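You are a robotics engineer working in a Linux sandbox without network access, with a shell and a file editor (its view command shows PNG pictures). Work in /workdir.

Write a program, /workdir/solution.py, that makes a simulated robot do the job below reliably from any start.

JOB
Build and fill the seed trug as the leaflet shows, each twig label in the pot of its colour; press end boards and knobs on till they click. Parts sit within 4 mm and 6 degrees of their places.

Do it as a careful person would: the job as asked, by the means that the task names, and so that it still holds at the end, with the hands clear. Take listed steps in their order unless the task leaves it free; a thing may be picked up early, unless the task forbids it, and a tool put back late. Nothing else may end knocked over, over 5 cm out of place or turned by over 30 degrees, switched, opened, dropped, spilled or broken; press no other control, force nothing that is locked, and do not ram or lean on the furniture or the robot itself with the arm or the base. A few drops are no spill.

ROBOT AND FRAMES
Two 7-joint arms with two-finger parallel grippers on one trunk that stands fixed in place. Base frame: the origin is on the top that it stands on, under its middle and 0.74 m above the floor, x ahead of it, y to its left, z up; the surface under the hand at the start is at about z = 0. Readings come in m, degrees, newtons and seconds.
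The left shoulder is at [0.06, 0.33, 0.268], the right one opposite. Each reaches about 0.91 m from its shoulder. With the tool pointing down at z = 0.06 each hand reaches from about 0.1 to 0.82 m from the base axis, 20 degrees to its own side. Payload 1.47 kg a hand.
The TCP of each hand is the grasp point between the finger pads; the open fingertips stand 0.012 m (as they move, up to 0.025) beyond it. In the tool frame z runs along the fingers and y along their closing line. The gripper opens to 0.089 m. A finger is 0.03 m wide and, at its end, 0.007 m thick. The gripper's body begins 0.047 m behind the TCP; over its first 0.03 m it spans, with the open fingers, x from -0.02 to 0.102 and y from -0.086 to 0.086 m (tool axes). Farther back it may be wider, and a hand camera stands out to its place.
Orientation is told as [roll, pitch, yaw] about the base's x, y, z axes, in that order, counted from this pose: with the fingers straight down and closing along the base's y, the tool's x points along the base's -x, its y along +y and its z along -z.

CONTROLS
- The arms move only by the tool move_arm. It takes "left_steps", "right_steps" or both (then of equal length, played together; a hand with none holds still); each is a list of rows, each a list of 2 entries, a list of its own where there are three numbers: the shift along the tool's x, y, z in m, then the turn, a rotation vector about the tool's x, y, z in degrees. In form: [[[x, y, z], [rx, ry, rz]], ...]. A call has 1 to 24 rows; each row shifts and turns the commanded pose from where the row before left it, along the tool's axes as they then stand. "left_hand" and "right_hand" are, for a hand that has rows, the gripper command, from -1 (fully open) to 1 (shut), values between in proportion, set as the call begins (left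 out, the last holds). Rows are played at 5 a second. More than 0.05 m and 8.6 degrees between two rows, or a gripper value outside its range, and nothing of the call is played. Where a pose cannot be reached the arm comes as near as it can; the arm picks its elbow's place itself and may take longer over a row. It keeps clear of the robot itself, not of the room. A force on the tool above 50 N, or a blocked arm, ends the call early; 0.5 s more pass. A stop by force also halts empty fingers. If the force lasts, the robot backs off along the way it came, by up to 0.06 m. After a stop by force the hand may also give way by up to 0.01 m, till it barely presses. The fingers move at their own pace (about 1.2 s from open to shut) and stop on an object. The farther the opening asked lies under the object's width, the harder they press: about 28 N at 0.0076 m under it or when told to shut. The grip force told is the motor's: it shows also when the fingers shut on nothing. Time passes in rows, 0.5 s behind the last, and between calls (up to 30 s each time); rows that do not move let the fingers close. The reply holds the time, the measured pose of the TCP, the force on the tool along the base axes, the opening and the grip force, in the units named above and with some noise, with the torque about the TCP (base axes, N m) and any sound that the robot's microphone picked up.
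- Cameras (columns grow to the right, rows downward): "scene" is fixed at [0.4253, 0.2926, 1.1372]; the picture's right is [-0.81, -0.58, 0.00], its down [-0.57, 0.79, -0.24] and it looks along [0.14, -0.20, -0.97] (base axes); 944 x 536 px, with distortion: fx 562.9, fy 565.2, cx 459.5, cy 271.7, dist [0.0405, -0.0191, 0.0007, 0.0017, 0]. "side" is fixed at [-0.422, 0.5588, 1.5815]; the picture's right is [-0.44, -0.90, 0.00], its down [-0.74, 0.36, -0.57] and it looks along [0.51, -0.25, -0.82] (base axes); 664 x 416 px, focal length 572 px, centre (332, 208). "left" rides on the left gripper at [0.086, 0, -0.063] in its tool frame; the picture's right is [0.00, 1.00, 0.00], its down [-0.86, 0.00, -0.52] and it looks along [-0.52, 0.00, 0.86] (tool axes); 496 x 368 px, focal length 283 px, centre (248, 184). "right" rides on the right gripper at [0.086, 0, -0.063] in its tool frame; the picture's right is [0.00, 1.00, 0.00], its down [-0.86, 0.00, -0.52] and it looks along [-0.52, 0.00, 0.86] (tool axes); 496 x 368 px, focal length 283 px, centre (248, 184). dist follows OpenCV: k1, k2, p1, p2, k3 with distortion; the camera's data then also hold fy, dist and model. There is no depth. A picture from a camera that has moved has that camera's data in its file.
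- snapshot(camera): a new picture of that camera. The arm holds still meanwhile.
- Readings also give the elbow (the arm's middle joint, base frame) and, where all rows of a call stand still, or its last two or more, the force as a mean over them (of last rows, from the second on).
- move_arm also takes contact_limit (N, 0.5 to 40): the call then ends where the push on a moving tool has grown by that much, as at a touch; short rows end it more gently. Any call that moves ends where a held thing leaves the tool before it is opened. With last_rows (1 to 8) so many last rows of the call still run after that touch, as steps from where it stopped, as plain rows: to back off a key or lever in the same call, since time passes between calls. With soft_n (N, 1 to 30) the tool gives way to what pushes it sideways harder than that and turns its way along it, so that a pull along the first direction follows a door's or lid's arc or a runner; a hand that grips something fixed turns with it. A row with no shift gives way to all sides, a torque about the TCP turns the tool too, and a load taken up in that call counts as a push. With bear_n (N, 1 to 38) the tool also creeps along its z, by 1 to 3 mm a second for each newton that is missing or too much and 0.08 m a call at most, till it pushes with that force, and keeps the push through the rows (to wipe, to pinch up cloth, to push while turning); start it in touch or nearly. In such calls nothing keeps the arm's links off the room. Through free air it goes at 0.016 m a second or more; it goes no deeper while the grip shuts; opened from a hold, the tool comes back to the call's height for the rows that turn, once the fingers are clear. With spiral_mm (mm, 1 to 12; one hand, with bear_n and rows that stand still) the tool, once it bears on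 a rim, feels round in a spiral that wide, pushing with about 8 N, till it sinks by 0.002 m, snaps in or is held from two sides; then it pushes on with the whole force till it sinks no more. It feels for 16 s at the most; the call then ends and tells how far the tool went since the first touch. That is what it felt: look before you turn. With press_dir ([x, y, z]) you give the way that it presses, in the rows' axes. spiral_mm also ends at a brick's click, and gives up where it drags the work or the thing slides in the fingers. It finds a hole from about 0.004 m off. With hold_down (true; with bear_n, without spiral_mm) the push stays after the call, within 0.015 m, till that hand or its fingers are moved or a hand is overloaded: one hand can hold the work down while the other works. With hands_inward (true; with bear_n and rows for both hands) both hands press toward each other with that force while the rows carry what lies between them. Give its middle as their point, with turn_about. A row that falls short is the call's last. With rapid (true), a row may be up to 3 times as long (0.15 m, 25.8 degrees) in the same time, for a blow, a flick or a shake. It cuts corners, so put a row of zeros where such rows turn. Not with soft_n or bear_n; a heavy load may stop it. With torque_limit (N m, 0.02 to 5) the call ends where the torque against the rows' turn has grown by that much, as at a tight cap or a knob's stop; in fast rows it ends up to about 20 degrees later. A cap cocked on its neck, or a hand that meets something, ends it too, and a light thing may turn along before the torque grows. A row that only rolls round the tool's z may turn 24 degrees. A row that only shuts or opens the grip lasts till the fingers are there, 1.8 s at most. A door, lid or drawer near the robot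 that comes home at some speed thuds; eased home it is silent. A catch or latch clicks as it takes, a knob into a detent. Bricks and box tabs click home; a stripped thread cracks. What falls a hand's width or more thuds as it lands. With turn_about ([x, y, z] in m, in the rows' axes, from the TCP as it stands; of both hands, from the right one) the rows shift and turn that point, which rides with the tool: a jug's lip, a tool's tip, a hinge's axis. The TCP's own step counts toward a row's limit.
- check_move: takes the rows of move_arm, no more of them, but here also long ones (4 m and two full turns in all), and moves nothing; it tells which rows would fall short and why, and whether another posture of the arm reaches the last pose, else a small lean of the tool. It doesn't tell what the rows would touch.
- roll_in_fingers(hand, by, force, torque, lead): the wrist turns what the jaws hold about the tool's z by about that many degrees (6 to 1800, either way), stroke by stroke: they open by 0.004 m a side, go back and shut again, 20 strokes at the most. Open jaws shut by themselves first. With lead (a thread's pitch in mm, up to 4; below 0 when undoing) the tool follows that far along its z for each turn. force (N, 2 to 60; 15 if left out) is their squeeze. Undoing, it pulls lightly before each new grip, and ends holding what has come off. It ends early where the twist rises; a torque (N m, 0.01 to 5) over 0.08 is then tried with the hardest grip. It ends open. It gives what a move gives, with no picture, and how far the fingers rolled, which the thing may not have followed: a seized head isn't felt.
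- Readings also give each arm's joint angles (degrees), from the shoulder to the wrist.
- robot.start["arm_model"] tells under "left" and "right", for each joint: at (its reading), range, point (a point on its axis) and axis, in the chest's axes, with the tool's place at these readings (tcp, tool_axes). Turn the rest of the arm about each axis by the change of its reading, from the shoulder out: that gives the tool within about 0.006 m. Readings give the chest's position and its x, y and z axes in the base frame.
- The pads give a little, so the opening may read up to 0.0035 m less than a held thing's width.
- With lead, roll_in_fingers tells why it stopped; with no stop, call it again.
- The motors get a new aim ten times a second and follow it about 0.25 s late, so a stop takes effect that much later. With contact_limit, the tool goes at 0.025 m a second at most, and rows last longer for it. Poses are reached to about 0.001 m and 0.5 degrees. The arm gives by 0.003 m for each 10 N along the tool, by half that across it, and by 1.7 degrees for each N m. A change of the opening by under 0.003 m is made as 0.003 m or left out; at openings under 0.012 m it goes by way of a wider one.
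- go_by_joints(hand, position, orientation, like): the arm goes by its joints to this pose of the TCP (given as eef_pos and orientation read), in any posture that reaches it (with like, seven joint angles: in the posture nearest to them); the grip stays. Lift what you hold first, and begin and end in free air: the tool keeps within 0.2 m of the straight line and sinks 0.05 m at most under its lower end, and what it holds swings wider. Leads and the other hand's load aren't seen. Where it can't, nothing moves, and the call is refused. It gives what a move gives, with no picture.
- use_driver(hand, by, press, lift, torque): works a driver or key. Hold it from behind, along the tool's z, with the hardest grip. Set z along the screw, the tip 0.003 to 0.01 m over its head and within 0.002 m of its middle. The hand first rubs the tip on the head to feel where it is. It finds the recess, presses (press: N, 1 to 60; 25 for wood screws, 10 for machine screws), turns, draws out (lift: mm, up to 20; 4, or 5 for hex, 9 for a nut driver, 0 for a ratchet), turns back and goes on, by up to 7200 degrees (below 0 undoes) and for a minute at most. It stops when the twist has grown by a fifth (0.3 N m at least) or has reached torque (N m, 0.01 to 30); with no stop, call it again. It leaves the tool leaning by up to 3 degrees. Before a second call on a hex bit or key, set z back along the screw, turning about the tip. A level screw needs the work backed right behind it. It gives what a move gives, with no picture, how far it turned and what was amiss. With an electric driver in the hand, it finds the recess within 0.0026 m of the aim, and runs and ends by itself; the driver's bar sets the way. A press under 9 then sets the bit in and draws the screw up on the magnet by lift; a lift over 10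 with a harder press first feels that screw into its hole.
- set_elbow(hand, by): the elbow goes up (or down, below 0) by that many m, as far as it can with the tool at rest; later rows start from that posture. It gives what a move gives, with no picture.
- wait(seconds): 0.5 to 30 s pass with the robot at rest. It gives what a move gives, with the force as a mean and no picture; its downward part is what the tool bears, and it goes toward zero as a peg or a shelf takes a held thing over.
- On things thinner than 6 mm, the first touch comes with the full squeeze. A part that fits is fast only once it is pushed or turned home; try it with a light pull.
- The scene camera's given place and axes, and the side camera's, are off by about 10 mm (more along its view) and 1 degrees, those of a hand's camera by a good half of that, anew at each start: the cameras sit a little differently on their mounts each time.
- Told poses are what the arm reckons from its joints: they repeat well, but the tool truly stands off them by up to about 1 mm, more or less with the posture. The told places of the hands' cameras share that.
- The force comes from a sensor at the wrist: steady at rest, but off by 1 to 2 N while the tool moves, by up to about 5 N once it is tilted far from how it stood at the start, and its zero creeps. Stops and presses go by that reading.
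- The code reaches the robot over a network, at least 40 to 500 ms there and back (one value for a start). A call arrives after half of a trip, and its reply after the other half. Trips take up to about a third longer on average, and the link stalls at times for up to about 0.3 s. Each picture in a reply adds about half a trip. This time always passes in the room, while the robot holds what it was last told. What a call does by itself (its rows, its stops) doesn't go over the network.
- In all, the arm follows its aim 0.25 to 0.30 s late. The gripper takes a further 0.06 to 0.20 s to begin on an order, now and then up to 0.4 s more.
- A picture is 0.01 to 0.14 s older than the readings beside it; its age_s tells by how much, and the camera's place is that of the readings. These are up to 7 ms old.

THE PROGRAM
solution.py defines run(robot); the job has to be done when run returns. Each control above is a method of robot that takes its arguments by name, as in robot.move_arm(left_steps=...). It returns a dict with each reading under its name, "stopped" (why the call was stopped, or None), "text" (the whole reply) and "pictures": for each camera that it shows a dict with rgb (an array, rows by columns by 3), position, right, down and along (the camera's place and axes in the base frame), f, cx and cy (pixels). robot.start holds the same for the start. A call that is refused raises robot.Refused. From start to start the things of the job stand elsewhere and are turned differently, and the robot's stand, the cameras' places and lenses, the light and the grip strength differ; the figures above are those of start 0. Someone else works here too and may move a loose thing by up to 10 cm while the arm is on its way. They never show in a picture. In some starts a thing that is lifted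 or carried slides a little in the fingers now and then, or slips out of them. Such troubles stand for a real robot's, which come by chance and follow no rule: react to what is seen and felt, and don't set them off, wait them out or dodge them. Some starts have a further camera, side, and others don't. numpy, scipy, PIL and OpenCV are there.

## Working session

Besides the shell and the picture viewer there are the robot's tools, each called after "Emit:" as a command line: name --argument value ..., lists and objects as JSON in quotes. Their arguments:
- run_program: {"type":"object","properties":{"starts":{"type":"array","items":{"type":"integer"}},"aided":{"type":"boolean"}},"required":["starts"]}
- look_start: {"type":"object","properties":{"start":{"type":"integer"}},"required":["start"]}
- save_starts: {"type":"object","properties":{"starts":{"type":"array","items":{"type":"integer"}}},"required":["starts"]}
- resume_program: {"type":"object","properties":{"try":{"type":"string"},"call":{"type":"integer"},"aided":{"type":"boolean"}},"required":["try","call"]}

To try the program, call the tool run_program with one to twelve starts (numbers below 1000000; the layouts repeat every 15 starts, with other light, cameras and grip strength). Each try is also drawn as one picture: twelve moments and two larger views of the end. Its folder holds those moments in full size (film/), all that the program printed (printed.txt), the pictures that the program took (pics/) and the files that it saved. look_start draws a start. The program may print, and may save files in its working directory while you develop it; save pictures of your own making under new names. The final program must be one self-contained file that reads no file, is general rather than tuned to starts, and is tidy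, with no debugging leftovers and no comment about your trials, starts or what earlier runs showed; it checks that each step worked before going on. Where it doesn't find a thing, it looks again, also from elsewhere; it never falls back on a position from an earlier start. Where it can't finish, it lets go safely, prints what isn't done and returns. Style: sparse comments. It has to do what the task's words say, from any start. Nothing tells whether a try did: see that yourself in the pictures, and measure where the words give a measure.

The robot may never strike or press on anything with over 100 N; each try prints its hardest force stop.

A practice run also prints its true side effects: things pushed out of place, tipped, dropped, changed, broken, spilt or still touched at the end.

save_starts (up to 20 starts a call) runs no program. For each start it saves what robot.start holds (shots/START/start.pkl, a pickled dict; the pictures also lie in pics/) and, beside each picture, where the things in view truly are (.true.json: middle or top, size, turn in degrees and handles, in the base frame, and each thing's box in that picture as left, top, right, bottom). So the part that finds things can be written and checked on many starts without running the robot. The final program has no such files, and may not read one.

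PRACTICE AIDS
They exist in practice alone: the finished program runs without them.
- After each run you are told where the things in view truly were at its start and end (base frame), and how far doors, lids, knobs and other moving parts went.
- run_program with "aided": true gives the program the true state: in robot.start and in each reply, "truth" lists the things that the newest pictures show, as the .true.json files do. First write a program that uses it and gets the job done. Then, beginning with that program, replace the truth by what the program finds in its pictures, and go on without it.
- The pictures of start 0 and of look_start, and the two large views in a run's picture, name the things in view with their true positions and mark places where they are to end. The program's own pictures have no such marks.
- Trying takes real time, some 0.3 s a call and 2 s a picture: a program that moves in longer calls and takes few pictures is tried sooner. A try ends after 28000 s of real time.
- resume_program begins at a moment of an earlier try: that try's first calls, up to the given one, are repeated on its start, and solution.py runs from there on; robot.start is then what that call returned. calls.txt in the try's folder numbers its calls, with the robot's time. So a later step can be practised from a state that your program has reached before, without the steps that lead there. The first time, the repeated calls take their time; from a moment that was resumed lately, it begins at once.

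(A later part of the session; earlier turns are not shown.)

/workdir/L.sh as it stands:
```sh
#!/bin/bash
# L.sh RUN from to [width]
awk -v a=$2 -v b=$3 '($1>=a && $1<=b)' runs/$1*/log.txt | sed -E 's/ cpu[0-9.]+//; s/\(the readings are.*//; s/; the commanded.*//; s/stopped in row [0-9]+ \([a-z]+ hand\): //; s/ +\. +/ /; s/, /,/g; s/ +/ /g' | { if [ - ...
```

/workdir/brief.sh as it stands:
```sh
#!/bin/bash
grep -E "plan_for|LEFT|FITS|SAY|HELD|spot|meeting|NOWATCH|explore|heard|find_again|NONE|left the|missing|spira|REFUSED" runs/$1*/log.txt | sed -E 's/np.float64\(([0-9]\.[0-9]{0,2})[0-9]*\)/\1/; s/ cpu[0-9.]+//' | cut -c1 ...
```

```bash
cd /workdir && ./brief.sh 037_start84 200 | head -120
```

```text
  0 FITS end board True [-0.0 0.0 -0.0 | 0.0 -0.0 -0.0]
  0 FITS end board True [-0.0 0.0 -0.0 | -0.0 -0.0 -0.0]
  0 FITS slat True [0.0 -0.0 -0.0 | -0.0 -0.0 -0.0]
  0 FITS slat True [-0.0 -0.0 -0.0 | -0.0 -0.0 -0.0]
  0 FITS pot plate True [-0.0 -0.0 -0.0 | -0.0 -0.0 -0.0]
  4 spot red pot n2 0.33 (650.4 32.8 14.6 y5.2 l76.0) None
 10 spot red pot n3 0.05 (620.5 364.9 14.6 y-158.7 l76.0) None
 12 spot red pot n4 0.69 (844.5 47.3 35.7 y51.7 l104.6) None
 16 spot red pot n5 0.05 (667.0 42.4 14.6 y163.3 l76.0) None
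 23 spot red pot n2 0.89 (860.1 -18.3 14.6 y66.7 l76.0) None
 26 spot red pot n3 0.92 (859.9 -18.2 14.6 y66.7 l76.0) None
 32 plan_for red pot left tilt 90 cost 12.8 (859.9 -18.2 14.6 y173.5 l76.0) VIA (545.0 230.0 14.6 y30.0 l76.0)
 45 plan_for red pot left tilt 90 cost 15.8 (861.1 -17.6 14.6 y174.0 l76.0) VIA (560.0 265.0 14.6 y-30.0 l76.0)
 57 plan_for red pot left tilt 90 cost 14.5 (861.1 -17.6 14.6 y175.5 l76.0) VIA (540.0 235.0 14.6 y60.0 l76.0)
 69 plan_for red pot left tilt 90 cost 17.4 (863.5 -17.6 14.6 y177.0 l76.0) VIA (570.0 290.0 14.6 y-150.0 l76.0)
 83 plan_for red pot left tilt 90 cost 19.8 (861.7 -17.6 14.6 y176.2 l76.0) VIA (565.0 290.0 14.6 y180.0 l76.0)
 95 plan_for red pot left tilt 90 cost 20.6 (861.6 -17.8 14.6 y176.3 l76.0) VIA (550.0 245.0 14.6 y180.0 l76.0)
107 plan_for red pot left tilt 90 cost 21.2 (863.3 -17.4 14.7 y177.4 l76.0) VIA (550.0 240.0 14.6 y120.0 l76.0)
121 plan_for red pot left tilt 90 cost 26.7 (861.9 -18.0 14.7 y176.3 l76.0) VIA (555.0 255.0 14.6 y90.0 l76.0)
135 plan_for red pot left tilt 90 cost 26.7 (861.9 -17.8 14.7 y176.4 l76.0) VIA (565.0 285.0 14.6 y-60.0 l76.0)
147 HELD red pot slide [-0.1 0.3 0.5 | -0.0 0.1 -0.0] sup [[1.0, 28.0]]
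149 REFUSED go_by_joints it found no way there; nothing moved
158 HELD red pot slide [1.1 0.1 -0.3 | 0.0 0.5 -0.0] sup [[1.0, 17.0], [0.86, 29.0]]
161 HELD red pot slide [0.8 -0.0 0.0 | 0.0 0.6 -0.0] sup [[0.94, 18.0], [1.0, 28.0]]
162 insert LEFT [0.1 -0.2 0.0 | -0.0 -0.0 0.1]
166 FITS red pot False [2.3 1.1 -0.6 | -0.3 1.5 0.0]
168 FITS red pot False [1.9 0.5 -0.7 | -0.9 2.0 0.0]
169 FITS red pot False [1.9 0.4 -0.6 | -0.9 2.2 0.0]
169 plan_for red pot left tilt 30 cost 4.6 (563.0 284.6 14.7 y-157.3 l76.1) 
182 HELD red pot slide [-0.3 -0.1 -0.1 | 0.0 -0.0 0.0] sup [[0.94, 18.0]]
191 HELD red pot slide [1.8 -0.5 -0.6 | 0.1 -0.6 0.0] sup [[1.0, 30.0], [1.0, 18.0]] carrier [0.6 -0.6 0.0 | 0.1 0.0 -0.1] [[0.95, 328.0], [0.9, 144.0]]
195 HELD red pot slide [1.9 -0.2 -0.8 | 0.0 -0.3 0.0] sup [[1.0, 33.0], [1.0, 18.0]] carrier [0.0 -0.1 -0.0 | -0.0 -0.0 -0.1] [[0.95, 274.0], [0.89, 105.0]]
196 insert LEFT [1.3 0.8 0.7 | -0.1 0.5 -0.1]
200 FITS red pot True [-1.9 2.2 0.6 | 2.5 0.6 -0.0]
205 FITS end board True [-0.2 0.6 -0.1 | 0.0 -0.0 -0.4]
205 FITS end board True [-0.5 0.0 -0.5 | 0.1 0.0 0.1]
205 FITS slat True [0.4 0.2 0.5 | 0.4 -0.1 -0.0]
205 FITS slat True [-0.5 0.3 0.6 | 0.4 0.1 0.2]
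205 FITS pot plate True [0.4 0.2 -0.4 | 0.0 0.0 -0.1]
205 FITS red pot True [-0.9 0.8 -0.6 | 1.7 -0.5 0.0]
```

```bash
cd /workdir && cat src/80_job.py
```

```text
# ---------------------------------------------------------------- the job

GATES = {END: [0.019], SLAT: [0.042], PLATE: [0.125, 0.026], POT: [0.032], LABEL: [0.043], HANDLE: [0.028],
         KNOB: [0.016]}
BOARDS = (END, SLAT, HANDLE)
SEATED = {END: 0.004, SLAT: 0.003, PLATE: 0.003, POT: 0.004, LABEL: 0.008, HANDLE: 0.003, KNOB: 0.005}


class Awkward(Trouble):
    """A part cannot be put in as it is held."""


class Place:
    """Where a part is to go: a seat in the frame of what will carry it, or a pose on the table."""

    def __init__(self, shape, carrier, seat, colour=""):
        self.shape, self.carrier, self.seat, self.colour = shape, carrier, seat, colour
        self.gates = GATES[shape] if carrier else [0.015]
        self.thing = None
        self.loose = bool(carrier) and carrier.shape is FLOOR and shape in PUSHES

    def __str__(self):
        return f"{self.colour} {self.shape.name}".strip()

    @property
    def pose(self):
        return self.carrier.pose @ self.seat if self.carrier else self.seat

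    def fits(self, thing, leeway=1.0):
        pose = nearest_turn(self.pose, thing.shape, thing.pose)
        off = np.linalg.norm(apply(pose, thing.shape.heart) - apply(thing.pose, thing.shape.heart))
        leeway *= 1.6 if thing.shape is LABEL else 1.0
        return off < 0.0035 * leeway and angle_between(pose, thing.pose) < 5 * leeway


def leaflet_steps(floor, pots):
    return [*[Place(END, floor, flat(x, 0, 0.014, 90)) for x in (-0.105, 0.105)],
            *[Place(SLAT, floor, shift(0, y, 0.0155)) for y in (0.0702, -0.0702)],
            Place(PLATE, floor, shift(z=0.032)),
            *[Place(POT, floor, shift(x * MM, y * MM, 0.014), colour) for colour, (x, y) in POT_PLACES.items()],
            *[Place(LABEL, pots[colour], shift(z=0.012), colour) for colour in POT_PLACES],
            Place(HANDLE, floor, shift(z=0.126)),
            *[Place(KNOB, floor, shift(x, 0, 0.138)) for x in (-0.105, 0.105)]]


class Job:
    def __init__(self, robot):
        self.bench = Bench(robot)
        self.steps = []

    def prepare(self):
        self.bench.survey()
        self.steps = leaflet_steps(self.bench.all_of(FLOOR)[0], {pot.colour: pot for pot in self.bench.all_of(POT)})

    # ------------------------------------------------------------ planning

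    def resting_places(self, thing, *further):
        """Places at which a part can be put down for a while, the handiest first."""
        bench, shape = self.bench, thing.shape
        yield from (Place(shape, rack, seat) for rack, seat in bench.free_seats(shape))
        for hand in bench.hands:
            if not hand.held:
                hand.park()
        spots, bare = bench.picture().bare_table()
        obstacles = bench.clutter(thing)
        for rest in [rest for rest in RESTS[shape] if shape is not PLATE or not rest[2, 3]] + list(further):
            yaws = range(0, 360, 30) if shape.repeat or lean_of(rest) > 1 else [0]
            poses = np.array([flat(*spot, yaw) @ rest for spot in spots[bare > 0.035][::23] for yaw in yaws])
            points = shape.edges["point"][:60] @ poses[:, :3, :3].transpose(0, 2, 1) + poses[:, None, :3, 3]
            cells = np.rint((points[..., :2] - spots[0, :2]) / 0.005).astype(int) @ [1, len(np.unique(spots[:, 0]))]
            margin = bare[cells.clip(0, len(bare) - 1)].min(1)
            poses, margin = poses[margin > 0.015], margin[margin > 0.015]
            reach = np.min([np.linalg.norm(poses[:, :2, 3] - hand.arm.shoulder[:2], axis=1) for hand in bench.hands], 0)
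            costs = (abs(reach - 0.5) + 0.2 * np.linalg.norm(poses[:, :3, 3] - thing.pose[:3, 3], axis=1)
                     - 3 * np.minimum(margin, 0.06) + 0.05 * CHANCE.random(len(poses)))
            for pose in poses[np.argsort(costs)[:60]]:
                if gaps_at(shape.boxes, pose, obstacles, 0.02)[0] > 0.012:
                    yield Place(shape, None, pose)

    def access(self, thing, pose=None, elbow=0.008):
        """How a thing can be left at a pose, or taken where it is."""
        obstacles = self.bench.obstacles(thing)
        if pose is not None:
            return Access(thing, pose, obstacles, False, elbow)
        access = Access(thing, thing.pose, obstacles, True, elbow)
        if has_fallen(thing.pose) or access.open_to(self.bench.hands):
            return access
        return Access(thing, thing.pose, obstacles, True, elbow, flipped=True)

    def stopover(self, source, target):
        """A plan that brings a thing to where it is handier for the target, or more upright; and that place."""
        hands, thing = self.bench.hands, source.thing
        if source.open_to(hands):
            onward = [grasp for grasp in source.grasps if any(target.stands(hand, grasp) for hand in hands)]
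            for stop in self.resting_places(thing):
                plan = best_plan(hands, source, self.access(thing, stop.pose))
                if plan and (lean_of(thing.pose) - 45 > lean_of(stop.pose) > 45 or best_plan(
                        hands, Access(thing, stop.pose, target.obstacles, True, target.elbow), target, onward)):
                    return plan, stop
        return None

    def plan_for(self, things, place):
        """The best plan to bring one of the things to the place, or else to a stopover, and where it leads; or None.

        A board that has fallen over is taken up anyhow, for the other hand to take it over.
        """
        hands = self.bench.hands
        for elbow in (0.008, 0.002):
            pairs = [(self.access(thing, None, elbow), self.access(thing, place.pose, elbow)) for thing in things]
            plan = cheapest(best_plan(hands, *pair) for pair in pairs) or cheapest(
                best_plan(hands, source, source) for source, _ in pairs
                if place.shape in BOARDS and has_fallen(source.thing.pose))
            move = (plan, place) if plan else next(filter(None, (self.stopover(*pair) for pair in pairs)), None)
            if move:
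                return move
        return None

    def meeting(self, giver, place):
        """A posture in which a hand can hold its part out to the other hand, and the other's plan; or None."""
        thing, obstacles, taker = giver.held, self.bench.obstacles(giver.held), giver.other
        leans = [turn("x", roll) for roll in (0, 25, -25, 45, -45)] + [turn("y", pitch) for pitch in (40, -40, 90, -90)]
        poses = np.array([flat(x, y, z, yaw) @ lean for x in (0.4, 0.5, 0.6) for y in (-0.1, 0, 0.1)
                          for z in (0.22, 0.3) for yaw in range(0, 360, 15) for lean in leans])
        tools, tool = poses @ inverse(giver.grip), giver.tool_boxes()
        joints, fine = giver.arm.solve(tools)
        poses, tools, joints = poses[fine], tools[fine], joints[fine]
        gaps = np.min([room(tool, tools, obstacles), giver.arm_room(joints, obstacles),
                       giver.robot_room(joints, tool, taker.body(taker.parked))], 0)
        facing = tools[:, 1, 2] * np.sign(taker.arm.shoulder[1])
        costs = giver.dislike(joints) - facing + CHANCE.random(len(poses))
        target, found = self.access(thing, place.pose), []
        firm = GRASPS[thing.shape] + [grasp for grasp in FALLEN_GRASPS[thing.shape] if grasp.firm]
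        onward = [grasp for grasp in firm if target.stands(taker, grasp)]
        for k in [k for k in np.argsort(costs) if gaps[k] > 0.04][:200]:
            source = Access(thing, poses[k], obstacles + giver.body(joints[k]).grown(0.015), True)
            plan = best_plan([taker], source, target if onward else source, onward or GRASPS[thing.shape])
            if plan:
                found.append((joints[k], plan))
            if len(found) == 12:
                break
        return min(found, key=lambda meeting: meeting[1].cost, default=None)

    def stand_for(self, hand, place):
        """Where the hand has to be to leave its part at the place as it holds it now, broadside to the other hand."""
        def cost(stand):
            broadside = abs(stand.tool[:2, 1] @ unit((hand.other.arm.shoulder * [0, 1, 0] - stand.tool[:3, 3] / 2)[:2]))
            return stand.cost + abs(stand.joints - hand.joints).max() / 400 - 0.8 * broadside

        for elbow, grace in ((0.008, 0.0), (0.003, 0.002)):
            access = Access(hand.held, place.pose, self.bench.obstacles(hand.held), False, elbow, grace)
            stands = access.stands(hand, hand.grasp_as_held())
            if stands:
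                return min(stands, key=cost)
        return None

    # ------------------------------------------------------------ taking

    def confirm(self, hand, thing):
        """Makes sure by the hand's own camera that the thing is where the hand is heading."""
        bench, believed = self.bench, thing.pose
        view = bench.picture(hand)
        if thing is hand.other.held:
            hand.other.sight_load([view, bench.picture(hand.other)])
        elif thing not in bench.notice([view]) or not bench.place_by_sight(thing, [view], NUDGED):
            bench.lose(thing)
        if bench.lost or apart(thing.pose, believed) > 0.006 or angle_between(thing.pose, believed) > 8:
            raise Trouble(f"the {thing} is not where it was")

    def reach_down(self, hand, thing, grasp, stand):
        """Comes down on a thing, with a look from above and another from just over it; returns the tool's goal."""
        def goal(height=0.0):
            return raised(nearest_turn(thing.pose, thing.shape, stand.part) @ grasp.entry, height, stand.up)

        hand.set_opening(grasp.wide)
        hand.approach(stand)
        self.confirm(hand, thing)
        top = (thing.boxes().corners() @ stand.up).max()
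        tips = (finger_boxes(grasp.wide).at(goal()).corners() @ stand.up).min()
        over = np.clip(top + 0.008 - tips, 0.008, stand.rise * 0.8)
        way = straight(hand.pose, goal(stand.rise * 0.9), 0.01)
        touched = hand.follow(way + straight(way[-1], goal(over), 0.005), contact_limit=4)
        if not touched:
            self.confirm(hand, thing)
            way = straight(hand.pose, goal(over * 0.8), 0.005)
            touched = hand.follow(way + straight(way[-1], goal(), 0.003), contact_limit=3)
        if not hand.is_at(goal(), 0.002 if touched else 0.005):
            hand.failed.append(stand.joints_above)
            raise Trouble(f"the fingers did not get to the {thing}")
        return goal()

    def pick(self, plan):
        """Takes a thing from where it rests, or out of the other hand."""
        hand, thing, grasp, giver = plan.hand, plan.thing, plan.grasp, plan.hand.other
        hand.arrive(self.reach_down(hand, thing, grasp, plan.take), 0.0013)
        hand.set_opening(0.0)
        if abs(hand.opening - grasp.width + MM) > 0.004:
            hand.set_opening(grasp.wide)
            hand.failed.append(plan.take.joints_above)
            if thing is not giver.held:
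                self.bench.lose(thing)
            raise Trouble(f"the fingers missed the {thing}")
        thing.move(nearest_turn(thing.pose, thing.shape, plan.take.part))
        hand.take(thing, grasp)
        if thing is giver.held:
            giver.held = None
            giver.set_opening(giver.grasp.wide)
            giver.glide(giver.pose @ shift(z=-0.04), 0.008, contact_limit=5)
        hand.withdraw()
        self.sight_held(hand)

    def regrasp(self, hand, place):
        """Hands a part that is held awkwardly over to the other hand, or else puts it down to be taken anew."""
        meeting = hand.held.shape in BOARDS and hand.grasp not in GRASPS[hand.held.shape] and self.meeting(hand, place)
        if meeting:
            hand.travel(meeting[0])
            self.pick(meeting[1])
        else:
            self.set_down(hand)

    # ------------------------------------------------------------ putting

    def post_watcher(self, hand, place, stand):
        """Brings the other hand's camera to where it sees the held part go in; returns the hands that see it."""
        thing, bench = hand.held, self.bench
        poses = [raised(stand.part, height) for height in place.gates]
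        points = np.concatenate([apply(pose, thing.shape.edges["point"][:60]) for pose in poses])
        others = hand.body() + hand.body(stand.joints)
        screen = hand.body(hand.arm.solve(raised(stand.tool, place.gates[-1]), stand.joints)[0])

        def broadside(lenses):
            sight = unit(lenses[:, :3, 3] - points.mean(0))
            return 0.15 + abs(sight @ stand.tool[:3, 1])

        watcher = bench.go_to_look(bench.viewpoints(hand.other, points, (0.17, 0.22, 0.28, 0.36), (20, 32, 45, 58),
                                                    broadside, [thing], others, screen))
        return [watcher, hand] if watcher else [hand]

    def sight_held(self, hand, eyes=None, carrier=None):
        """Measures how the part sits in the fingers, and where it is against what is to carry it."""
        thing, bench = hand.held, self.bench
        views = [bench.picture(one) for one in eyes or [hand]]
        if carrier and carrier not in bench.notice(views):
            bench.lose(carrier)
            raise Trouble(f"the {carrier} is not where it was")
        hand.sight_load(views)
        if carrier:
            fit(views, {thing: hand.grip_slack(), carrier: NUDGED}, bench.things, (2.5, 1.5), axes={thing: hand.pose})
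            hand.grip = inverse(hand.pose) @ thing.pose
        return views

    def tool_for(self, hand, place, height=0.0):
        thing = hand.held
        return nearest_turn(raised(place.pose, height), thing.shape, thing.pose) @ inverse(hand.grip)

    def line_up(self, hand, place, gate, eyes):
        """Brings the held part by sight to a height right over its seat."""
        for _ in range(4):
            self.sight_held(hand, eyes, place.carrier)
            goal = self.tool_for(hand, place, gate)
            aside = np.linalg.norm((goal - hand.pose)[:2, 3]) + angle_between(hand.pose, goal) / 600
            off = np.hypot(aside, (goal - hand.pose)[2, 3])
            if aside > 0.012:
                raise Trouble(f"the {hand.held} is no longer over its place")
            if off > 0.0012:
                level = raised(goal, max(hand.pose[2, 3] - goal[2, 3], 0) * 0.8)
                way = straight(hand.pose, level, 0.005) if off > 0.01 else [hand.pose]
                hand.follow(way + straight(way[-1], goal, 0.005), contact_limit=6)
            if off < 0.004:
                break

    def height(self, hand, place):
        return hand.held.pose[2, 3] - place.pose[2, 3]

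    def lower(self, hand, place, height, enough):
        """Lowers the held part to a height over its seat, feeling round for the way in if it catches."""
        for catches in range(3):
            step = 0.002 if self.height(hand, place) - height < 0.05 else 0.004
            goal = raised(hand.pose, height - self.height(hand, place)) if catches else self.tool_for(hand, place, height)
            hand.glide(goal, step, contact_limit=5)
            if self.height(hand, place) > enough and catches < 2:
                hand.bear(9, spiral=3 * catches)
            if self.height(hand, place) <= enough:
                return True
        return False

    def insert(self, hand, place, eyes):
        gates = place.gates
        stages = [(gate, below, below + 0.004) for gate, below in zip(gates, gates[1:])]
        stages.append((gates[-1], -0.003, SEATED[place.shape]))
        for _ in range(3):
            for gate, below, enough in stages:
                if self.height(hand, place) > gate - 0.004:
                    self.line_up(hand, place, gate, eyes)
                if not self.lower(hand, place, below, enough):
                    break
            else:
                return
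            hand.glide(raised(hand.pose, gate + 0.002 - self.height(hand, place)), 0.005)
        raise Awkward(f"the {hand.held} does not go in")

    def press(self, hand, forces):
        """Bears down ever harder till there is a click."""
        clicks = self.bench.clicks
        for force in forces:
            if self.bench.clicks == clicks:
                hand.bear(force)

    def check(self, place, views, leeway=1.0):
        """Looks whether a part that was let go sits in its place, from further sides while there is doubt."""
        bench, thing = self.bench, place.thing
        slack = {thing: SETTLED, **({place.carrier: NUDGED} if place.carrier else {})}
        for heights, enough in ((None, 0.45), ((30, 45), 0.4), ((60, 75), 0.3)):
            if heights:
                with contextlib.suppress(Barred):
                    views = [*views, bench.look_at(outline_points(thing), (0.2, 0.26, 0.34), heights, but=[thing])]
            thing.move(nearest_turn(place.pose, thing.shape, thing.pose))
            fit(views, slack, bench.things, (6, 4, 2.5, 1.5))
            shows = support(views, [thing], bench.things)[0] > enough
            if shows and place.fits(thing, leeway):
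                return thing.move(nearest_turn(place.pose, thing.shape, thing.pose))
        place.thing = None
        if not shows:
            bench.lose(thing)
        raise Trouble(f"the {thing} does not sit right")

    def put(self, hand, place):
        thing, bench = hand.held, self.bench
        stand = self.stand_for(hand, place)
        if not stand:
            raise Awkward(f"the {thing} cannot be put in as it is held")
        hand.approach(stand)
        eyes = self.post_watcher(hand, place, stand)
        clicks = bench.clicks
        self.insert(hand, place, eyes)
        if place.loose:
            if bench.clicks == clicks and hand.grasp in GRASPS[thing.shape]:
                self.press(hand, (12, 17, 21, 25))
            place.loose = bench.clicks == clicks
        hand.held, place.thing = None, thing
        thing.rest_on(place.carrier)
        thing.move(nearest_turn(place.pose, thing.shape, thing.pose))
        hand.set_opening(hand.grasp.loose)
        hand.withdraw()
        self.check(place, [bench.picture(one) for one in eyes])

    def set_down(self, hand):
        """Puts the held part down anywhere, at worst just as it hangs in the fingers."""
        lowest = (hand.held.boxes() + finger_boxes(hand.grasp.loose).at(hand.pose)).bottom().min()
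        for place in self.resting_places(hand.held, shift(*-hand.held.pose[:2, 3], 0.002 - lowest) @ hand.held.pose):
            if self.stand_for(hand, place):
                return self.put(hand, place)
        raise Trouble(f"no place to put the {hand.held} down")

    def touch(self, access, pushes):
        """Comes down on a part with shut fingertips; returns the hand, or None if there is no way."""
        plan = best_plan(self.bench.hands, access, access, pushes)
        if not plan:
            return None
        plan.hand.set_opening(0.0)
        plan.hand.approach(plan.take)
        plan.hand.glide(raised(plan.take.tool, 0.008), 0.005, contact_limit=5)
        plan.hand.glide(raised(plan.take.tool, -0.006), 0.002, contact_limit=5)
        return plan.hand

    def push_home(self, place):
        """Presses on a part's top till it clicks."""
        bench, thing, clicks = self.bench, place.thing, self.bench.clicks
        hand = self.touch(self.access(thing), PUSHES[thing.shape])
        if hand:
            self.press(hand, (14, 20, 26, 32, 38))
            hand.withdraw()
        place.loose = bench.clicks == clicks
        if place.loose:
            raise Stuck(f"the {thing} did not click")

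    def drag(self, thing):
        """Slides a part that cannot be taken where it lies to where it has more room."""
        bench, points = self.bench, apply(thing.pose, thing.shape.skin()[0])
        dots, clutter = Boxes([shift(*point) for point in points], 0 * points, 0 * points[:, 0]), bench.clutter(thing)

        def passing(boxes, way):
            return boxes.at([shift(*-way * part) for part in np.linspace(0, 1, 7)])

        def roominess(way):
            inward = ramp(np.linalg.norm((points + way - [0.5, 0, 0]) * [1, 1.3, 0], axis=1), 0.5, 0.35)
            return (dots.at(shift(*way)).gaps(clutter, 0.04) + 0.05 * inward).mean()

        least, pushes = min(dots.gaps(clutter).min(), 0) - MM, pushes_on(thing)
        ways = sorted(grid((-0.09, 0.1), (-0.09, 0.1), 0.01), key=roominess, reverse=True)
        for way in [way for way in ways if dots.gaps(passing(clutter, way)).min() > least][:30:3]:
            hand = self.touch(Access(thing, thing.pose, passing(bench.obstacles(thing), way), True, 0.035), pushes)
            if hand:
                return hand.bear(5, rows=hand.rows_through(straight(hand.pose, shift(*way) @ hand.pose, 0.008)))

    # ------------------------------------------------------------ the steps

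    def recover(self, place):
        """Gets the hands into the clear and finds what has gone astray."""
        for hand in self.bench.hands:
            hand.withdraw()
        for thing in list(self.bench.lost):
            self.bench.locate(thing, [(place.carrier, place.seat)] * (thing.shape is place.shape))

    def advance(self, place, things):
        """Makes the next move toward having a part fast in its place."""
        holder = next((hand for hand in self.bench.hands if hand.held), None)
        if place.thing:
            self.push_home(place)
        elif holder:
            try:
                self.put(holder, place)
            except Awkward as trouble:
                print(f"{place}: {trouble}")
                self.regrasp(holder, place)
        elif any(map(place.fits, things)):
            place.thing = next(filter(place.fits, things))
            place.thing.rest_on(place.carrier)
        elif move := self.plan_for(things, place):
            plan, stop = move
            self.pick(plan)
            if stop is not place:
                self.put(plan.hand, stop)
        else:
            thing = things[CHANCE.integers(len(things))]
            if has_fallen(thing.pose):
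                self.drag(thing)
            self.bench.lose(thing)
            raise Stuck(f"no way to take the {thing}")

    def parts_for(self, place):
        done = [step.thing for step in self.steps]
        return [thing for thing in self.bench.things + self.bench.lost
                if thing.shape is place.shape and thing.colour == place.colour and thing not in done]

    def mount(self, place, things):
        """Gets one of the things into the place, whatever goes wrong on the way."""
        for thing in things:
            if has_fallen(thing.pose) and thing in self.bench.things:
                self.bench.lose(thing)
        patience = 24
        while patience > 0:
            patience -= 1
            try:
                self.recover(place)
                self.advance(place, things)
            except Trouble as trouble:
                print(f"{place}: {trouble}")
                patience -= 6 * isinstance(trouble, Stuck)
            if place.thing and not place.loose:
                return
        raise Trouble(f"gave up on the {place}")

    def fetch_early(self):
        """Brings nearer what could not be reached past the half-built trug."""
        bench = self.bench
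        for k, place in enumerate(self.steps):
            gone = [thing for step in self.steps[:k + 1] for thing in bench.all_of(step.shape)]
            later = join([bench.obstacles(*gone), *[step.shape.boxes.at(step.pose) for step in self.steps[:k]]])
            for thing in self.parts_for(place):
                if not Access(thing, thing.pose, later, True, 0.016).open_to(bench.hands):
                    move = self.stopover(self.access(thing), Access(thing, place.pose, later))
                    if move:
                        self.mount(move[1], [thing])

    def inspect(self):
        """Looks the finished trug over from two sides."""
        bench, floor = self.bench, self.bench.all_of(FLOOR)[0]
        points, parts = outline_points(*floor.with_load()), floor.with_load()
        views = [bench.look_at(points, (0.27, 0.34, 0.42), (35, 45, 55), but=parts,
                               merit=lambda lenses: 1.2 + lenses[:, :3, 2] @ floor.pose[:3, 1] * side)
                 for side in (1, -1)]
        bench.notice(views)
        for place in self.steps:
            try:
                self.check(place, views, 2.0)
            except Trouble as trouble:
                print(f"{place}: {trouble}")

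    def undone(self):
        return [place for place in self.steps if not place.thing or place.loose]

    def build(self):
        self.prepare()
        self.fetch_early()
        for _ in range(3):
            for place in self.undone():
                self.mount(place, self.parts_for(place))
            self.inspect()
            if not self.undone():
                break

    def finish(self):
        """Puts down what is still held and takes the hands away."""
        for hand in self.bench.hands:
            with contextlib.suppress(Trouble):
                if hand.held:
                    self.set_down(hand)
        for hand in self.bench.hands * 2:
            with contextlib.suppress(Trouble):
                hand.park()


def run(robot):
    job = Job(robot)
    try:
        job.build()
    except Exception as trouble:
        print(f"Stopped: {trouble}.")
    job.finish()
    if not job.steps:
        print("Not done: no part of the trug is built.")
    elif job.undone():
        print("Not done: " + ", ".join(map(str, job.undone())) + ".")
    else:
        print("The trug is built and filled.")
```

```bash
cd /workdir && ./L.sh 037_start84 28 62 220 | head -80; cat src/70_grips.py
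```

```text
 28 go_b l 0 t577 [223.4,698.7,277.3] F [0.1,-0.1,-0.5] w88.7 miss4 
 29 go_b r 0 t579 [738.9,-8.0,406.7] F [0.2,0.2,-0.7] w88.7 miss3 
 30 go_b r 0 t582 [627.5,-551.2,354.0] F [0.1,0.0,-0.3] w88.7 miss1 
 31 go_b r 0 t584 [223.8,-698.6,276.9] F [0.0,-0.1,-0.4] w88.7 miss4 
 32 PIC scene
 32 plan_for red pot left tilt 90 cost 12.8 (859.9 -18.2 14.6 y173.5 l76.0) VIA (545.0 230.0 14.6 y30.0 l76.0)
 33 move l 1 left_=-0.3 t587 [223.9,698.3,276.8] F [0.1,-0.3,-0.4] w58.0 
 34 go_b l 0 t590 [683.3,608.6,230.1] F [0.2,0.2,-0.9] w58.0 miss1 
 35 go_b l 0 t591 [846.0,-11.8,143.4] F [0.2,-1.0,-0.2] w58.0 miss2 
 36 go_b l 0 t593 [846.1,-10.5,104.3] F [0.4,-0.3,-0.6] w58.0 miss1 
 37 PIC left
 38 move l 11 conta=4 t598 [849.7,-3.9,75.0] F [0.3,-0.1,-0.5] w58.0 
 39 PIC left
 40 move l 18 conta=3 t602 [853.8,4.2,42.3] F [0.1,0.3,0.0] w58.0 TOUCH
 41 move l 10 t605 [846.9,-10.0,103.8] F [0.5,-0.1,-0.6] w58.0 
 42 go_b l 0 t609 [846.7,-9.7,142.0] F [0.4,-0.2,-0.6] w58.0 miss1 
 43 go_b l 0 t611 [680.5,612.2,228.7] F [-0.1,-0.3,-0.5] w58.0 miss1 
 44 go_b l 0 t614 [224.2,698.1,277.1] F [0.1,-0.4,-0.4] w58.0 miss10 
 45 PIC scene
 45 plan_for red pot left tilt 90 cost 15.8 (861.1 -17.6 14.6 y174.0 l76.0) VIA (560.0 265.0 14.6 y-30.0 l76.0)
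 46 go_b l 0 t618 [685.1,611.7,229.0] F [0.5,0.1,-0.3] w58.0 miss1 
 47 go_b l 0 t620 [846.7,-9.5,142.6] F [0.7,-0.1,-0.2] w58.0 miss1 
 48 go_b l 0 t621 [846.7,-8.9,103.2] F [0.4,-0.3,-0.8] w58.0 miss0 
 49 PIC left
 50 move l 10 conta=4 t625 [848.5,-3.9,75.4] F [0.2,-0.1,-0.6] w58.0 
 51 PIC left
 52 move l 18 conta=3 t629 [851.6,4.4,42.0] F [0.6,0.2,0.0] w58.0 TOUCH
 53 move l 10 t632 [845.5,-9.9,102.2] F [0.3,-0.2,-0.7] w58.0 
 54 go_b l 0 t637 [845.3,-10.3,140.6] F [0.4,-0.1,-0.7] w58.0 miss1 
 55 go_b l 0 t639 [676.2,625.8,221.1] F [0.4,0.0,-0.5] w58.0 miss1 
 56 go_b l 0 t642 [224.4,697.6,276.4] F [0.4,-0.5,-0.6] w58.0 miss2 
 57 PIC scene
 57 plan_for red pot left tilt 90 cost 14.5 (861.1 -17.6 14.6 y175.5 l76.0) VIA (540.0 235.0 14.6 y60.0 l76.0)
 58 go_b l 0 t647 [658.3,608.9,223.7] F [0.2,-0.3,-0.6] w58.0 miss0 
 59 go_b l 0 t650 [819.9,2.7,142.8] F [0.4,-0.2,-0.7] w58.0 miss0 
 60 go_b l 0 t652 [847.3,-10.9,103.5] F [0.5,-0.2,-0.6] w58.0 miss1 
 61 PIC left
 62 move l 10 conta=4 t656 [851.0,-4.4,76.4] F [0.4,-0.2,-0.5] w58.0 
# ---------------------------------------------------------------- choosing a grip

HEIGHTS = np.array([0, 0.008, 0.02, 0.035, 0.05, 0.07, 0.095, 0.125, 0.16, 0.2, 0.25])
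TILTS = (0, 10, -10, 20, -20, 30, -30, 40, -40, 50, -50, 60, -60)


class Grasp:
    """A way to hold a part: the tool's pose in the part's frame, and the openings (given in mm) round it.

    With a lean the tool comes a little askew, and the part rights itself between the pads as they shut.
    A grasp that is not firm takes a board by its edges, where it may stay askew.
    """

    def __init__(self, point, pad, width, tilt, cost=0.0, yaw=0.0, spare=16.0, lean=0.0, roll=0.0, firm=True):
        self.width, self.wide, self.loose, self.firm = width * MM, (width + spare) * MM, (width + 9) * MM, firm
        tips = (shift(*np.multiply(point, MM)) @ turn("x", roll) @ turn("z", yaw) @ FINGERS_DOWN @ turn("y", tilt)
                @ shift(z=pad * MM))
        back = shift(z=-tip_reach(self.width))
        self.pose = tips @ back
        self.entry = raised(tips, (self.wide / 2 + 0.002) * abs(np.sin(np.radians(lean)))) @ turn("x", lean) @ back
        self.cost = cost + min(abs(tilt), 90) / 20 + abs(lean) / 2


def off_table(height, pad, tilt):
    return max(height, 1.8 + pad * np.cos(np.radians(tilt)) + 15.3 * abs(np.sin(np.radians(tilt))))


def all_round(point, width, tilts, cost, pads=(6, 2.5, -1), **options):
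    """Grasps at a point from either side, tilted within a range."""
    return [Grasp(point, pad, width, tilt, cost + (pads[0] - pad) / 2.5, **options)
            for pad in pads for tilt in range(-165, 181, 15) if tilts[0] <= abs(tilt) <= tilts[1]]


def across(z, width):
    """Grasps over the height of a long part that lies on its side."""
    return [grasp for x in (20, -20, 40, -40, 60, -60, 80, -80) for roll in (90, -90)
            for grasp in all_round((x, 0, z), width, (0, 30), 4 + abs(abs(x) - 40) / 40, roll=roll, firm=False)]


PLATE_WEBS = ((0, 0, 0, 29, 0), (66, 0, 0, 29, 1.5), (-66, 0, 0, 29, 1.5),
              *[(x, y, 90, 25, 1.5) for x in (33, -33) for y in (35, -35)])
PLATE_DIPS = (*[(tilt, z, 0) for tilt in (0, 8, 15, 20) for z in (-4, -1.5)], (30, 0.4, 5.5), (40, 2.6, 9.3),
              (0, 1, 0), (10, 3.6, 0), (20, 6.1, 5), (30, 8.6, 7))
GRASPS = {
    END: [Grasp((0, 0, z), 10, 10, tilt, (z - 87) / 20) for z in (87, 93, 99) for tilt in TILTS[:9]],
    SLAT: [Grasp((x, 0, 34 - pad), pad, 8, tilt, abs(x) / 30 + (9 - pad) / 2)
           for x in range(-96, 97, 12) for pad in (9, 5) for tilt in TILTS[:9] if not tilt or not x % 24],
    PLATE: [Grasp(apply(flat(x, y, z, yaw), (-lead * side, 0, 0)), 0, width, tilt * side, cost + (z + 4) / 3, yaw, 34)
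            for x, y, yaw, width, cost in PLATE_WEBS for tilt, z, lead in PLATE_DIPS for side in {1, -1 if tilt else 1}],
    HANDLE: [Grasp((x, 0, off_table(0, 5, tilt)), 5, 22, tilt, abs(x) / 30, spare=20 - abs(lean) * 0.7, lean=lean)
             for x in (0, 25, -25, 50, -50, 75, -75, 95, -95) for tilt in TILTS[:9]
             for lean in (0, 7, -7, 11, -11, 15, -15) if abs(tilt) < 15 or not lean],
    POT: [Grasp((0, 0, 43), 6, 46.5, tilt, (16 - spare) / 4, spare=spare) for tilt in TILTS for spare in (16, 9)],
    LABEL: [Grasp((0, 0, 78), 9, 9, tilt, spare=15) for tilt in TILTS],
    KNOB: [Grasp((0, 0, off_table(10, 6, tilt)), 6, 19.5, tilt, (20 - spare) / 8, spare=spare)
           for tilt in TILTS for spare in (20, 9)],
}
FALLEN_GRASPS = {
    END: [*all_round((0, 0, 129), 8, (0, 135), 4, yaw=90, firm=False),
          *all_round((0, 0, 124), 8, (0, 60), 4, yaw=90, firm=False),
          *all_round((0, 0, -17), 60, (90, 120), 3, yaw=90, firm=False),
          *all_round((0, 0, -7), 60, (135, 180), 3, yaw=90, firm=False),
          *[grasp for x in (35, -35) for grasp in all_round((x, 0, 50), 10, (45, 105), 2, [6])]],
    SLAT: across(17, 34) + [grasp for x in (40, -40, 80, -80) for grasp in all_round((x, 0, 4), 8, (135, 180), 3, [6])],
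    HANDLE: across(6, 12),
    POT: [*[grasp for z, tilts in ((40, (75, 120)), (31, (120, 165))) for spare in (16, 9)
            for grasp in all_round((0, 0, z), 46.5, tilts, 5 - spare / 4, [6], spare=spare)],
          *[Grasp((0, 0, 23), pad, 46.5, 0, 9 - pad / 3, spare=11, roll=roll) for pad in (6, 1, -4) for roll in (90, -90)]],
    LABEL: [*[grasp for z in (69, 45, 20)
              for grasp in all_round((0, 0, z), 9, (60, 135), (69 - z) / 10, (6, 2.5), spare=15)],
            *[Grasp((0, 0, z + 15 * way), pad, 9, side * (90 + tilt * way), (89 - z) / 10 + tilt / 8, spare=15)
              for z in (72, 45) for tilt, pad in ((15, -1.5), (30, -6), (45, -11.8))
              for way, side in itertools.product((1, -1), repeat=2)]],
    KNOB: [grasp for z, tilts in ((18, (60, 120)), (12, (60, 120)), (6, (135, 165)))
           for grasp in all_round((0, 0, z), 19.5, tilts, (18 - z) / 5)],
    PLATE: [],
}
FALLEN_GRASPS = {shape: [grasp for grasp in grasps
                         if hand_boxes(grasp.width + 2 * MM).at(grasp.pose).gaps(shape.solid).min() > 0.8 * MM]
                 for shape, grasps in FALLEN_GRASPS.items()}
PUSHES = {shape: [Grasp((0, 0, top), 0, 0, tilt, spare=0) for tilt in (0, 7, -7, 14, -14, 21, -21)]
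          for shape, top in ((END, 136), (KNOB, 22))}
RISE = {END: 0.095, SLAT: 0.07, PLATE: 0.07, HANDLE: 0.05, POT: 0.07, LABEL: 0.07, KNOB: 0.05}


def pushes_on(thing):
    """Ways to set shut fingertips on the middle of a thing, however it lies."""
    middle = apply(thing.pose, thing.shape.skin()[0]).mean(0)
    pushes = []
    for yaw, tilt in itertools.product(range(0, 360, 20), (0, 15, -15, 30, -30)):
        push = Grasp((0, 0, 0), 0, 0, tilt, yaw=yaw, spare=0)
        poses = inverse(thing.pose) @ [shift(*middle + UP * height) @ push.pose for height in np.arange(0, 0.1, MM)]
        push.pose = push.entry = poses[np.argmax(gaps_at(hand_boxes(0.0), poses, thing.shape.solid, 0.003) > 0.002)]
        pushes.append(push)
    return pushes


class Stand:
    """A tool pose at which a part is taken or left, with the pose above it from which the tool comes straight."""

    def __init__(self, part, tools, postures, cost):
        self.part, self.cost = part, cost
        self.tool, self.above, self.joints, self.joints_above = tools[0], tools[-1], postures[0], postures[-1]
        self.rise, self.up = apart(self.above, self.tool), unit((self.above - self.tool)[:3, 3])


class Access:
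    """The stands from which the hands can take a thing at a pose, or leave it there.

    `elbow` is the gap that the arm's links have to keep from the obstacles.
    """

    def __init__(self, thing, pose, obstacles, taking=False, elbow=0.008, grace=0.0, flipped=False):
        self.thing, self.shape, self.taking, self.flipped = thing, thing.shape, taking, flipped
        self.obstacles, self.elbow, self.grace = obstacles.grown(-grace), elbow, grace
        self.own = thing.shape.solid.at(pose)
        self.grasps = GRASPS[self.shape] + FALLEN_GRASPS[self.shape] * has_fallen(pose)
        self.poses = np.array([pose @ turn("z", yaw) for yaw in range(0, 360, thing.shape.repeat or 4)])
        self.stands = functools.cache(lambda hand, grasp: list(self.search(hand, grasp)))

    def open_to(self, hands):
        return any(self.stands(hand, grasp) for grasp in self.grasps for hand in hands)

    def search(self, hand, grasp):
        entry, opening = (grasp.entry, grasp.wide) if self.taking else (grasp.pose, grasp.loose)
        opened, carried = hand_boxes(opening), self.shape.boxes.at(inverse(entry))
        fingers, other = opened + finger_boxes(grasp.width), hand.other.body(hand.other.parked).grown(-self.grace)
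        poses = self.poses[abs(self.poses[:, 2] @ grasp.pose[:, 1]) < 0.8]
        poses = poses[room(fingers, poses @ entry, Boxes()) > 0.0005 - self.grace]
        poses = poses[gaps_at(fingers, poses @ entry, self.obstacles, 0.002) > 0.0012]
        if not len(poses):
            return
        postures, fine = hand.arm.solve(poses @ entry, hand.arm.flipped_guess(poses @ entry) if self.flipped else None)
        fine = np.flatnonzero(fine & (hand.robot_room(postures, opened, other) > 0.008))
        for k in fine[::len(fine) // 20 + 1]:
            closing = (poses[k] @ grasp.pose)[:3, 1] * self.taking
            column = np.array([raised(poses[k] @ entry, height, unit(UP - closing * closing[2])) for height in HEIGHTS])
            gap = gaps_at(fingers, column, self.obstacles, 0.015)
            joints, fine = hand.arm.solve(column, postures[k] if self.flipped else None)
            robot_room = hand.robot_room(joints, opened, other)
            elbow_room = np.minimum(robot_room, hand.arm_room(joints, self.obstacles) + 0.008 - self.elbow)
            fine &= (gap > 0.0012) & (elbow_room > 0.008) & (abs(joints[:, 6] - joints[0, 6]) < 90)
            fine &= gaps_at(opened, column, self.own, MM) > 0
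            clear = np.minimum(gap, room(carried, column, self.obstacles, 0.015)).clip(None, 0.012)
            clear *= (HEIGHTS >= RISE[self.shape]) & np.logical_and.accumulate(fine)
            way = slice(clear.argmax() + 1)
            tight = (3 * ramp(gap[way].min(), 0.007, 0.001) + 2 * ramp(clear.max(), 0.012, 0.006)
                     + 3 * ramp(elbow_room[way].min(), 0.025, 0.008) + 6 * ramp(robot_room[way].min(), 0.013, 0.009))
            strain = (ramp(joints[way, 3].min(), 60, 25) + 2 * ramp(joints[way, 3].max(), 150, 165)
                      + ramp(abs(joints[0, 6]), 130, 210) + 4 * abs(closing[2])
                      + 3 * ramp(lean_of(column[0]), 135, 70))
            dislike = hand.dislike(joints[way][-1])
            if clear.max() > 0.006 and dislike < 12:
                yield Stand(poses[k], column[way], joints[way], tight + strain + dislike)


class Plan:
    def __init__(self, thing, hand, grasp, take, leave):
        self.thing, self.hand, self.grasp, self.take = thing, hand, grasp, take
        turning = abs(take.joints - leave.joints).max() + abs(take.joints - hand.joints).max()
        self.cost = grasp.cost + take.cost + leave.cost + turning / 400


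def cheapest(options):
    return min(filter(None, options), key=lambda option: option.cost, default=None)


def best_plan(hands, source, target, grasps=None):
    """The best hand and grasp to bring a thing from one pose to another, or None."""
    best = None
    for grasp in sorted(source.grasps if grasps is None else grasps, key=lambda grasp: grasp.cost):
        if best and grasp.cost > best.cost - 0.4:
            break
        best = cheapest([best] + [Plan(source.thing, hand, grasp, take, leave) for hand in hands
                                  for take in source.stands(hand, grasp) for leave in target.stands(hand, grasp)])
    return best
```

View /workdir/runs/037_start84/film.png

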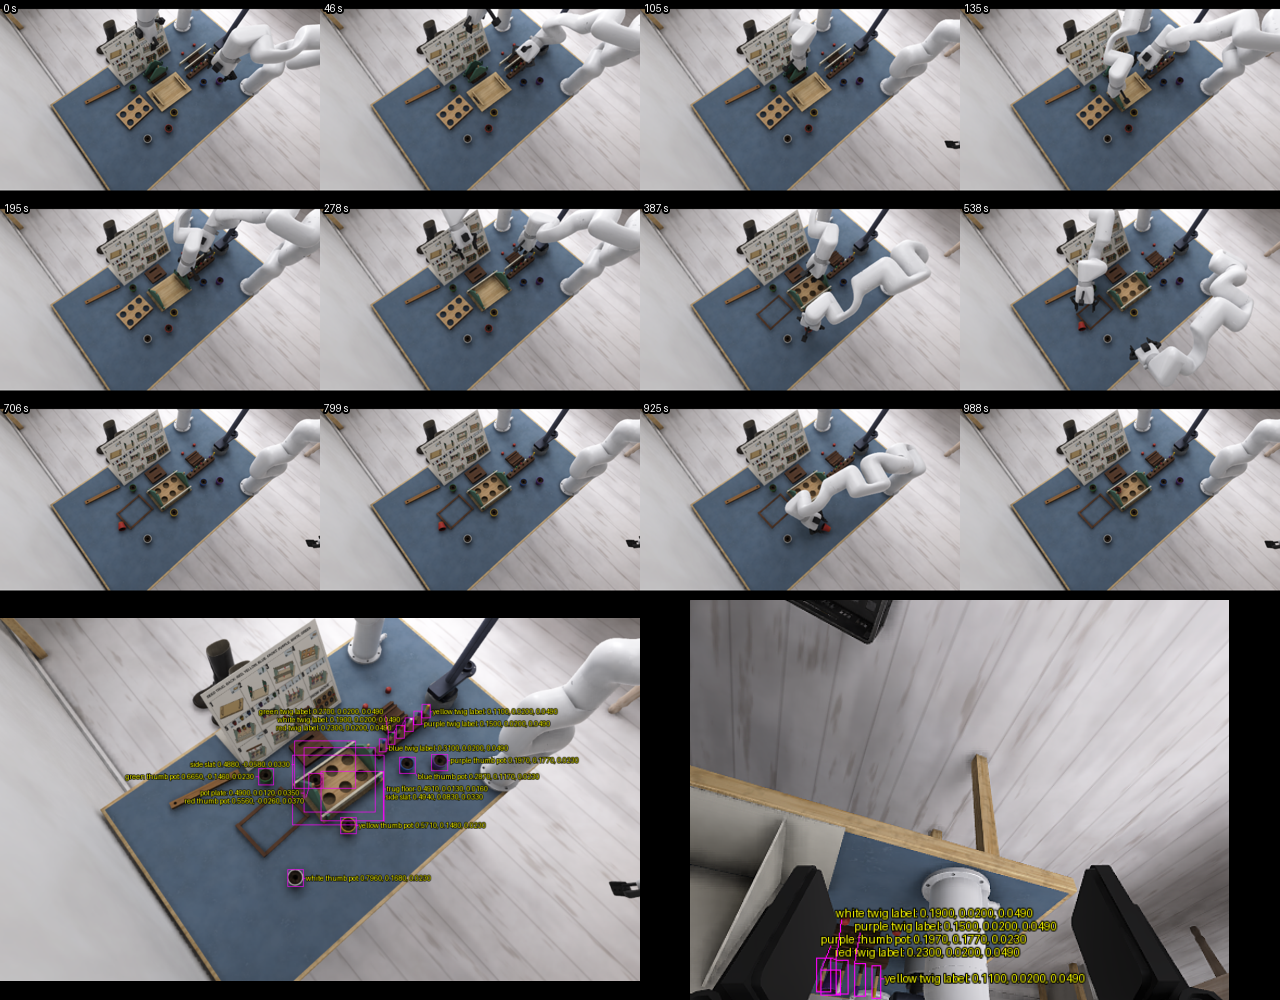

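```bash
cd /workdir && cat t_v.py | head -30; ./L.sh 037_start84 62 170 200 | grep -v go_b | head -80; python3 t_v.py 037_start84 37 39 51 141
```

```text
"""t_v.py RUN call[:after] ...  overlays the belief (at that call, or at a later picture) on the pictures"""
from lab import *
r=Run(sys.argv[1]); ims=[]; S=float(os.environ.get('S',1.3))
for c in sys.argv[2:]:
    c,_,w=c.partition(':'); v=r.view(int(c),w if w=='final' else int(w) if w and w!='x' else None)
    ims.append(draw(v,[] if w=='x' else r.bench.things,1.0 if v.size[0]>600 else S))
sheet(ims,'v/a.png',cols=int(os.environ.get('C',2)) if len(ims)>1 else 1)
 62 move l 10 conta=4 t656 [851.0,-4.4,76.4] F [0.4,-0.2,-0.5] w58.0 
 63 PIC left
 64 move l 18 conta=3 t660 [854.8,4.2,40.7] F [0.4,0.1,-0.2] w58.0 TOUCH
 65 move l 10 t663 [848.3,-10.8,103.6] F [0.5,-0.2,-0.8] w58.0 
 69 PIC scene
 69 plan_for red pot left tilt 90 cost 17.4 (863.5 -17.6 14.6 y177.0 l76.0) VIA (570.0 290.0 14.6 y-150.0 l76.0)
 73 move l 4 conta=4 t685 [850.8,-11.0,101.8] F [0.3,-0.1,-0.2] w58.0 
 74 move l 4 conta=4 t686 [849.3,-11.3,102.6] F [0.3,-0.3,-0.8] w58.0 
 75 PIC left
 76 move l 10 conta=4 t690 [850.2,-4.4,77.1] F [0.5,-0.2,-0.6] w58.0 
 77 PIC left
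 78 move l 19 conta=3 t694 [853.6,3.3,41.6] F [0.6,0.2,0.0] w58.0 TOUCH
 79 move l 10 t697 [847.7,-11.4,103.8] F [0.4,-0.1,-0.9] w58.0 
 83 PIC scene
 83 plan_for red pot left tilt 90 cost 19.8 (861.7 -17.6 14.6 y176.2 l76.0) VIA (565.0 290.0 14.6 y180.0 l76.0)
 87 PIC left
 88 move l 11 conta=4 t720 [848.5,-4.7,77.9] F [0.4,-0.1,-0.6] w58.0 
 89 PIC left
 90 move l 17 conta=3 t724 [851.0,4.1,42.5] F [-0.1,0.0,0.3] w58.0 TOUCH
 91 move l 10 t727 [845.4,-11.6,108.1] F [0.4,-0.1,-0.9] w58.0 
 95 PIC scene
 95 plan_for red pot left tilt 90 cost 20.6 (861.6 -17.8 14.6 y176.3 l76.0) VIA (550.0 245.0 14.6 y180.0 l76.0)
 99 PIC left
100 move l 10 conta=4 t750 [851.1,-4.8,76.4] F [0.5,-0.2,-0.5] w58.0 
101 PIC left
102 move l 18 conta=3 t754 [855.4,4.8,38.1] F [0.6,-0.2,0.3] w58.0 TOUCH
103 move l 10 t757 [849.5,-10.8,103.7] F [0.3,-0.3,-0.5] w58.0 
107 PIC scene
107 plan_for red pot left tilt 90 cost 21.2 (863.3 -17.4 14.7 y177.4 l76.0) VIA (550.0 240.0 14.6 y120.0 l76.0)
111 move l 4 conta=4 t777 [846.9,-9.0,100.7] F [0.3,-0.2,-0.5] w58.0 
112 move l 4 conta=4 t779 [848.1,-9.9,102.6] F [0.3,-0.2,-0.4] w58.0 
113 PIC left
114 move l 10 conta=4 t782 [849.1,-4.7,75.4] F [0.2,-0.1,-0.3] w58.0 
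115 PIC left
116 move l 18 conta=3 t787 [853.6,5.1,38.3] F [0.7,0.0,0.2] w58.0 TOUCH
117 move l 10 t790 [847.9,-10.4,102.5] F [0.2,-0.1,-0.4] w58.0 
121 PIC scene
121 plan_for red pot left tilt 90 cost 26.7 (861.9 -18.0 14.7 y176.3 l76.0) VIA (555.0 255.0 14.6 y90.0 l76.0)
125 move l 4 conta=4 t808 [842.6,-9.9,103.1] F [0.1,-0.1,-0.5] w58.0 
126 move l 4 conta=4 t809 [843.0,-10.2,105.5] F [0.3,-0.2,-0.5] w58.0 
127 PIC left
128 move l 10 conta=4 t812 [846.1,-2.0,76.2] F [0.4,-0.1,-0.3] w58.0 
129 PIC left
130 move l 17 conta=3 t817 [849.0,5.2,41.9] F [0.2,0.3,0.3] w58.0 TOUCH
131 move l 10 t820 [843.7,-10.2,106.4] F [0.3,0.0,-0.4] w58.0 
135 PIC scene
135 plan_for red pot left tilt 90 cost 26.7 (861.9 -17.8 14.7 y176.4 l76.0) VIA (565.0 285.0 14.6 y-60.0 l76.0)
139 PIC left
140 move l 12 conta=4 t843 [847.7,-2.8,74.3] F [0.1,0.0,-0.4] w58.0 
141 PIC left
142 move l 17 conta=3 t848 [851.5,5.6,41.4] F [0.6,-0.3,2.1] w58.0 
143 move l 4 conta=4 t850 [849.9,6.4,36.3] F [0.1,-0.1,-0.5] w58.0 
144 move l 4 conta=4 t851 [851.3,6.1,39.1] F [0.2,-0.1,-0.6] w58.0 
145 move l 1 left_=1 t853 [851.3,6.0,39.2] F [0.1,0.0,-0.4] w46.8 
146 move l 11 t856 [845.8,-9.9,107.0] F [-0.1,-0.1,-1.2] w46.8 
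147 PIC left
147 HELD red pot slide [-0.1 0.3 0.5 | -0.0 0.1 -0.0] sup [[1.0,28.0]]
150 move l 23 t864 [816.4,162.8,169.4] F [0.0,-0.1,-1.0] w46.8 
151 move l 23 t870 [713.5,254.3,208.7] F [0.0,-0.2,-1.0] w46.8 
152 move l 23 t875 [581.9,276.1,274.7] F [-0.3,-0.6,-1.0] w46.8 
157 PIC right
158 PIC left
158 HELD red pot slide [1.1 0.1 -0.3 | 0.0 0.5 -0.0] sup [[1.0,17.0],[0.86,29.0]]
159 move l 17 conta=6 t890 [581.3,275.2,60.2] F [-0.3,-0.7,-0.8] w46.8 
160 PIC right
161 PIC left
161 HELD red pot slide [0.8 -0.0 0.0 | 0.0 0.6 -0.0] sup [[0.94,18.0],[1.0,28.0]]
162 move l 13 conta=5 t894 [581.1,275.8,44.8] F [-0.6,-0.6,0.4] w46.8 TOUCH
162 insert LEFT [0.1 -0.2 0.0 | -0.0 -0.0 0.1]
163 move l 1 left_=-0.25 t895 [581.1,275.8,44.8] F [-0.3,-0.5,-0.1] w56.1 
164 move l 11 t898 [581.1,276.1,114.2] F [-0.2,-0.6,-0.1] w56.1 
165 PIC right
166 PIC left
166 FITS red pot False [2.3 1.1 -0.6 | -0.3 1.5 0.0]
167 move l 1 left_=-1 t900 [581.1,276.1,114.1] F [-0.1,-0.7,-0.3] w88.7 
168 PIC left
168 FITS red pot False [1.9 0.5 -0.7 | -0.9 2.0 0.0]
169 PIC left
169 FITS red pot False [1.9 0.4 -0.6 | -0.9 2.2 0.0]
169 plan_for red pot left tilt 30 cost 4.6 (563.0 284.6 14.7 y-157.3 l76.1) 
```

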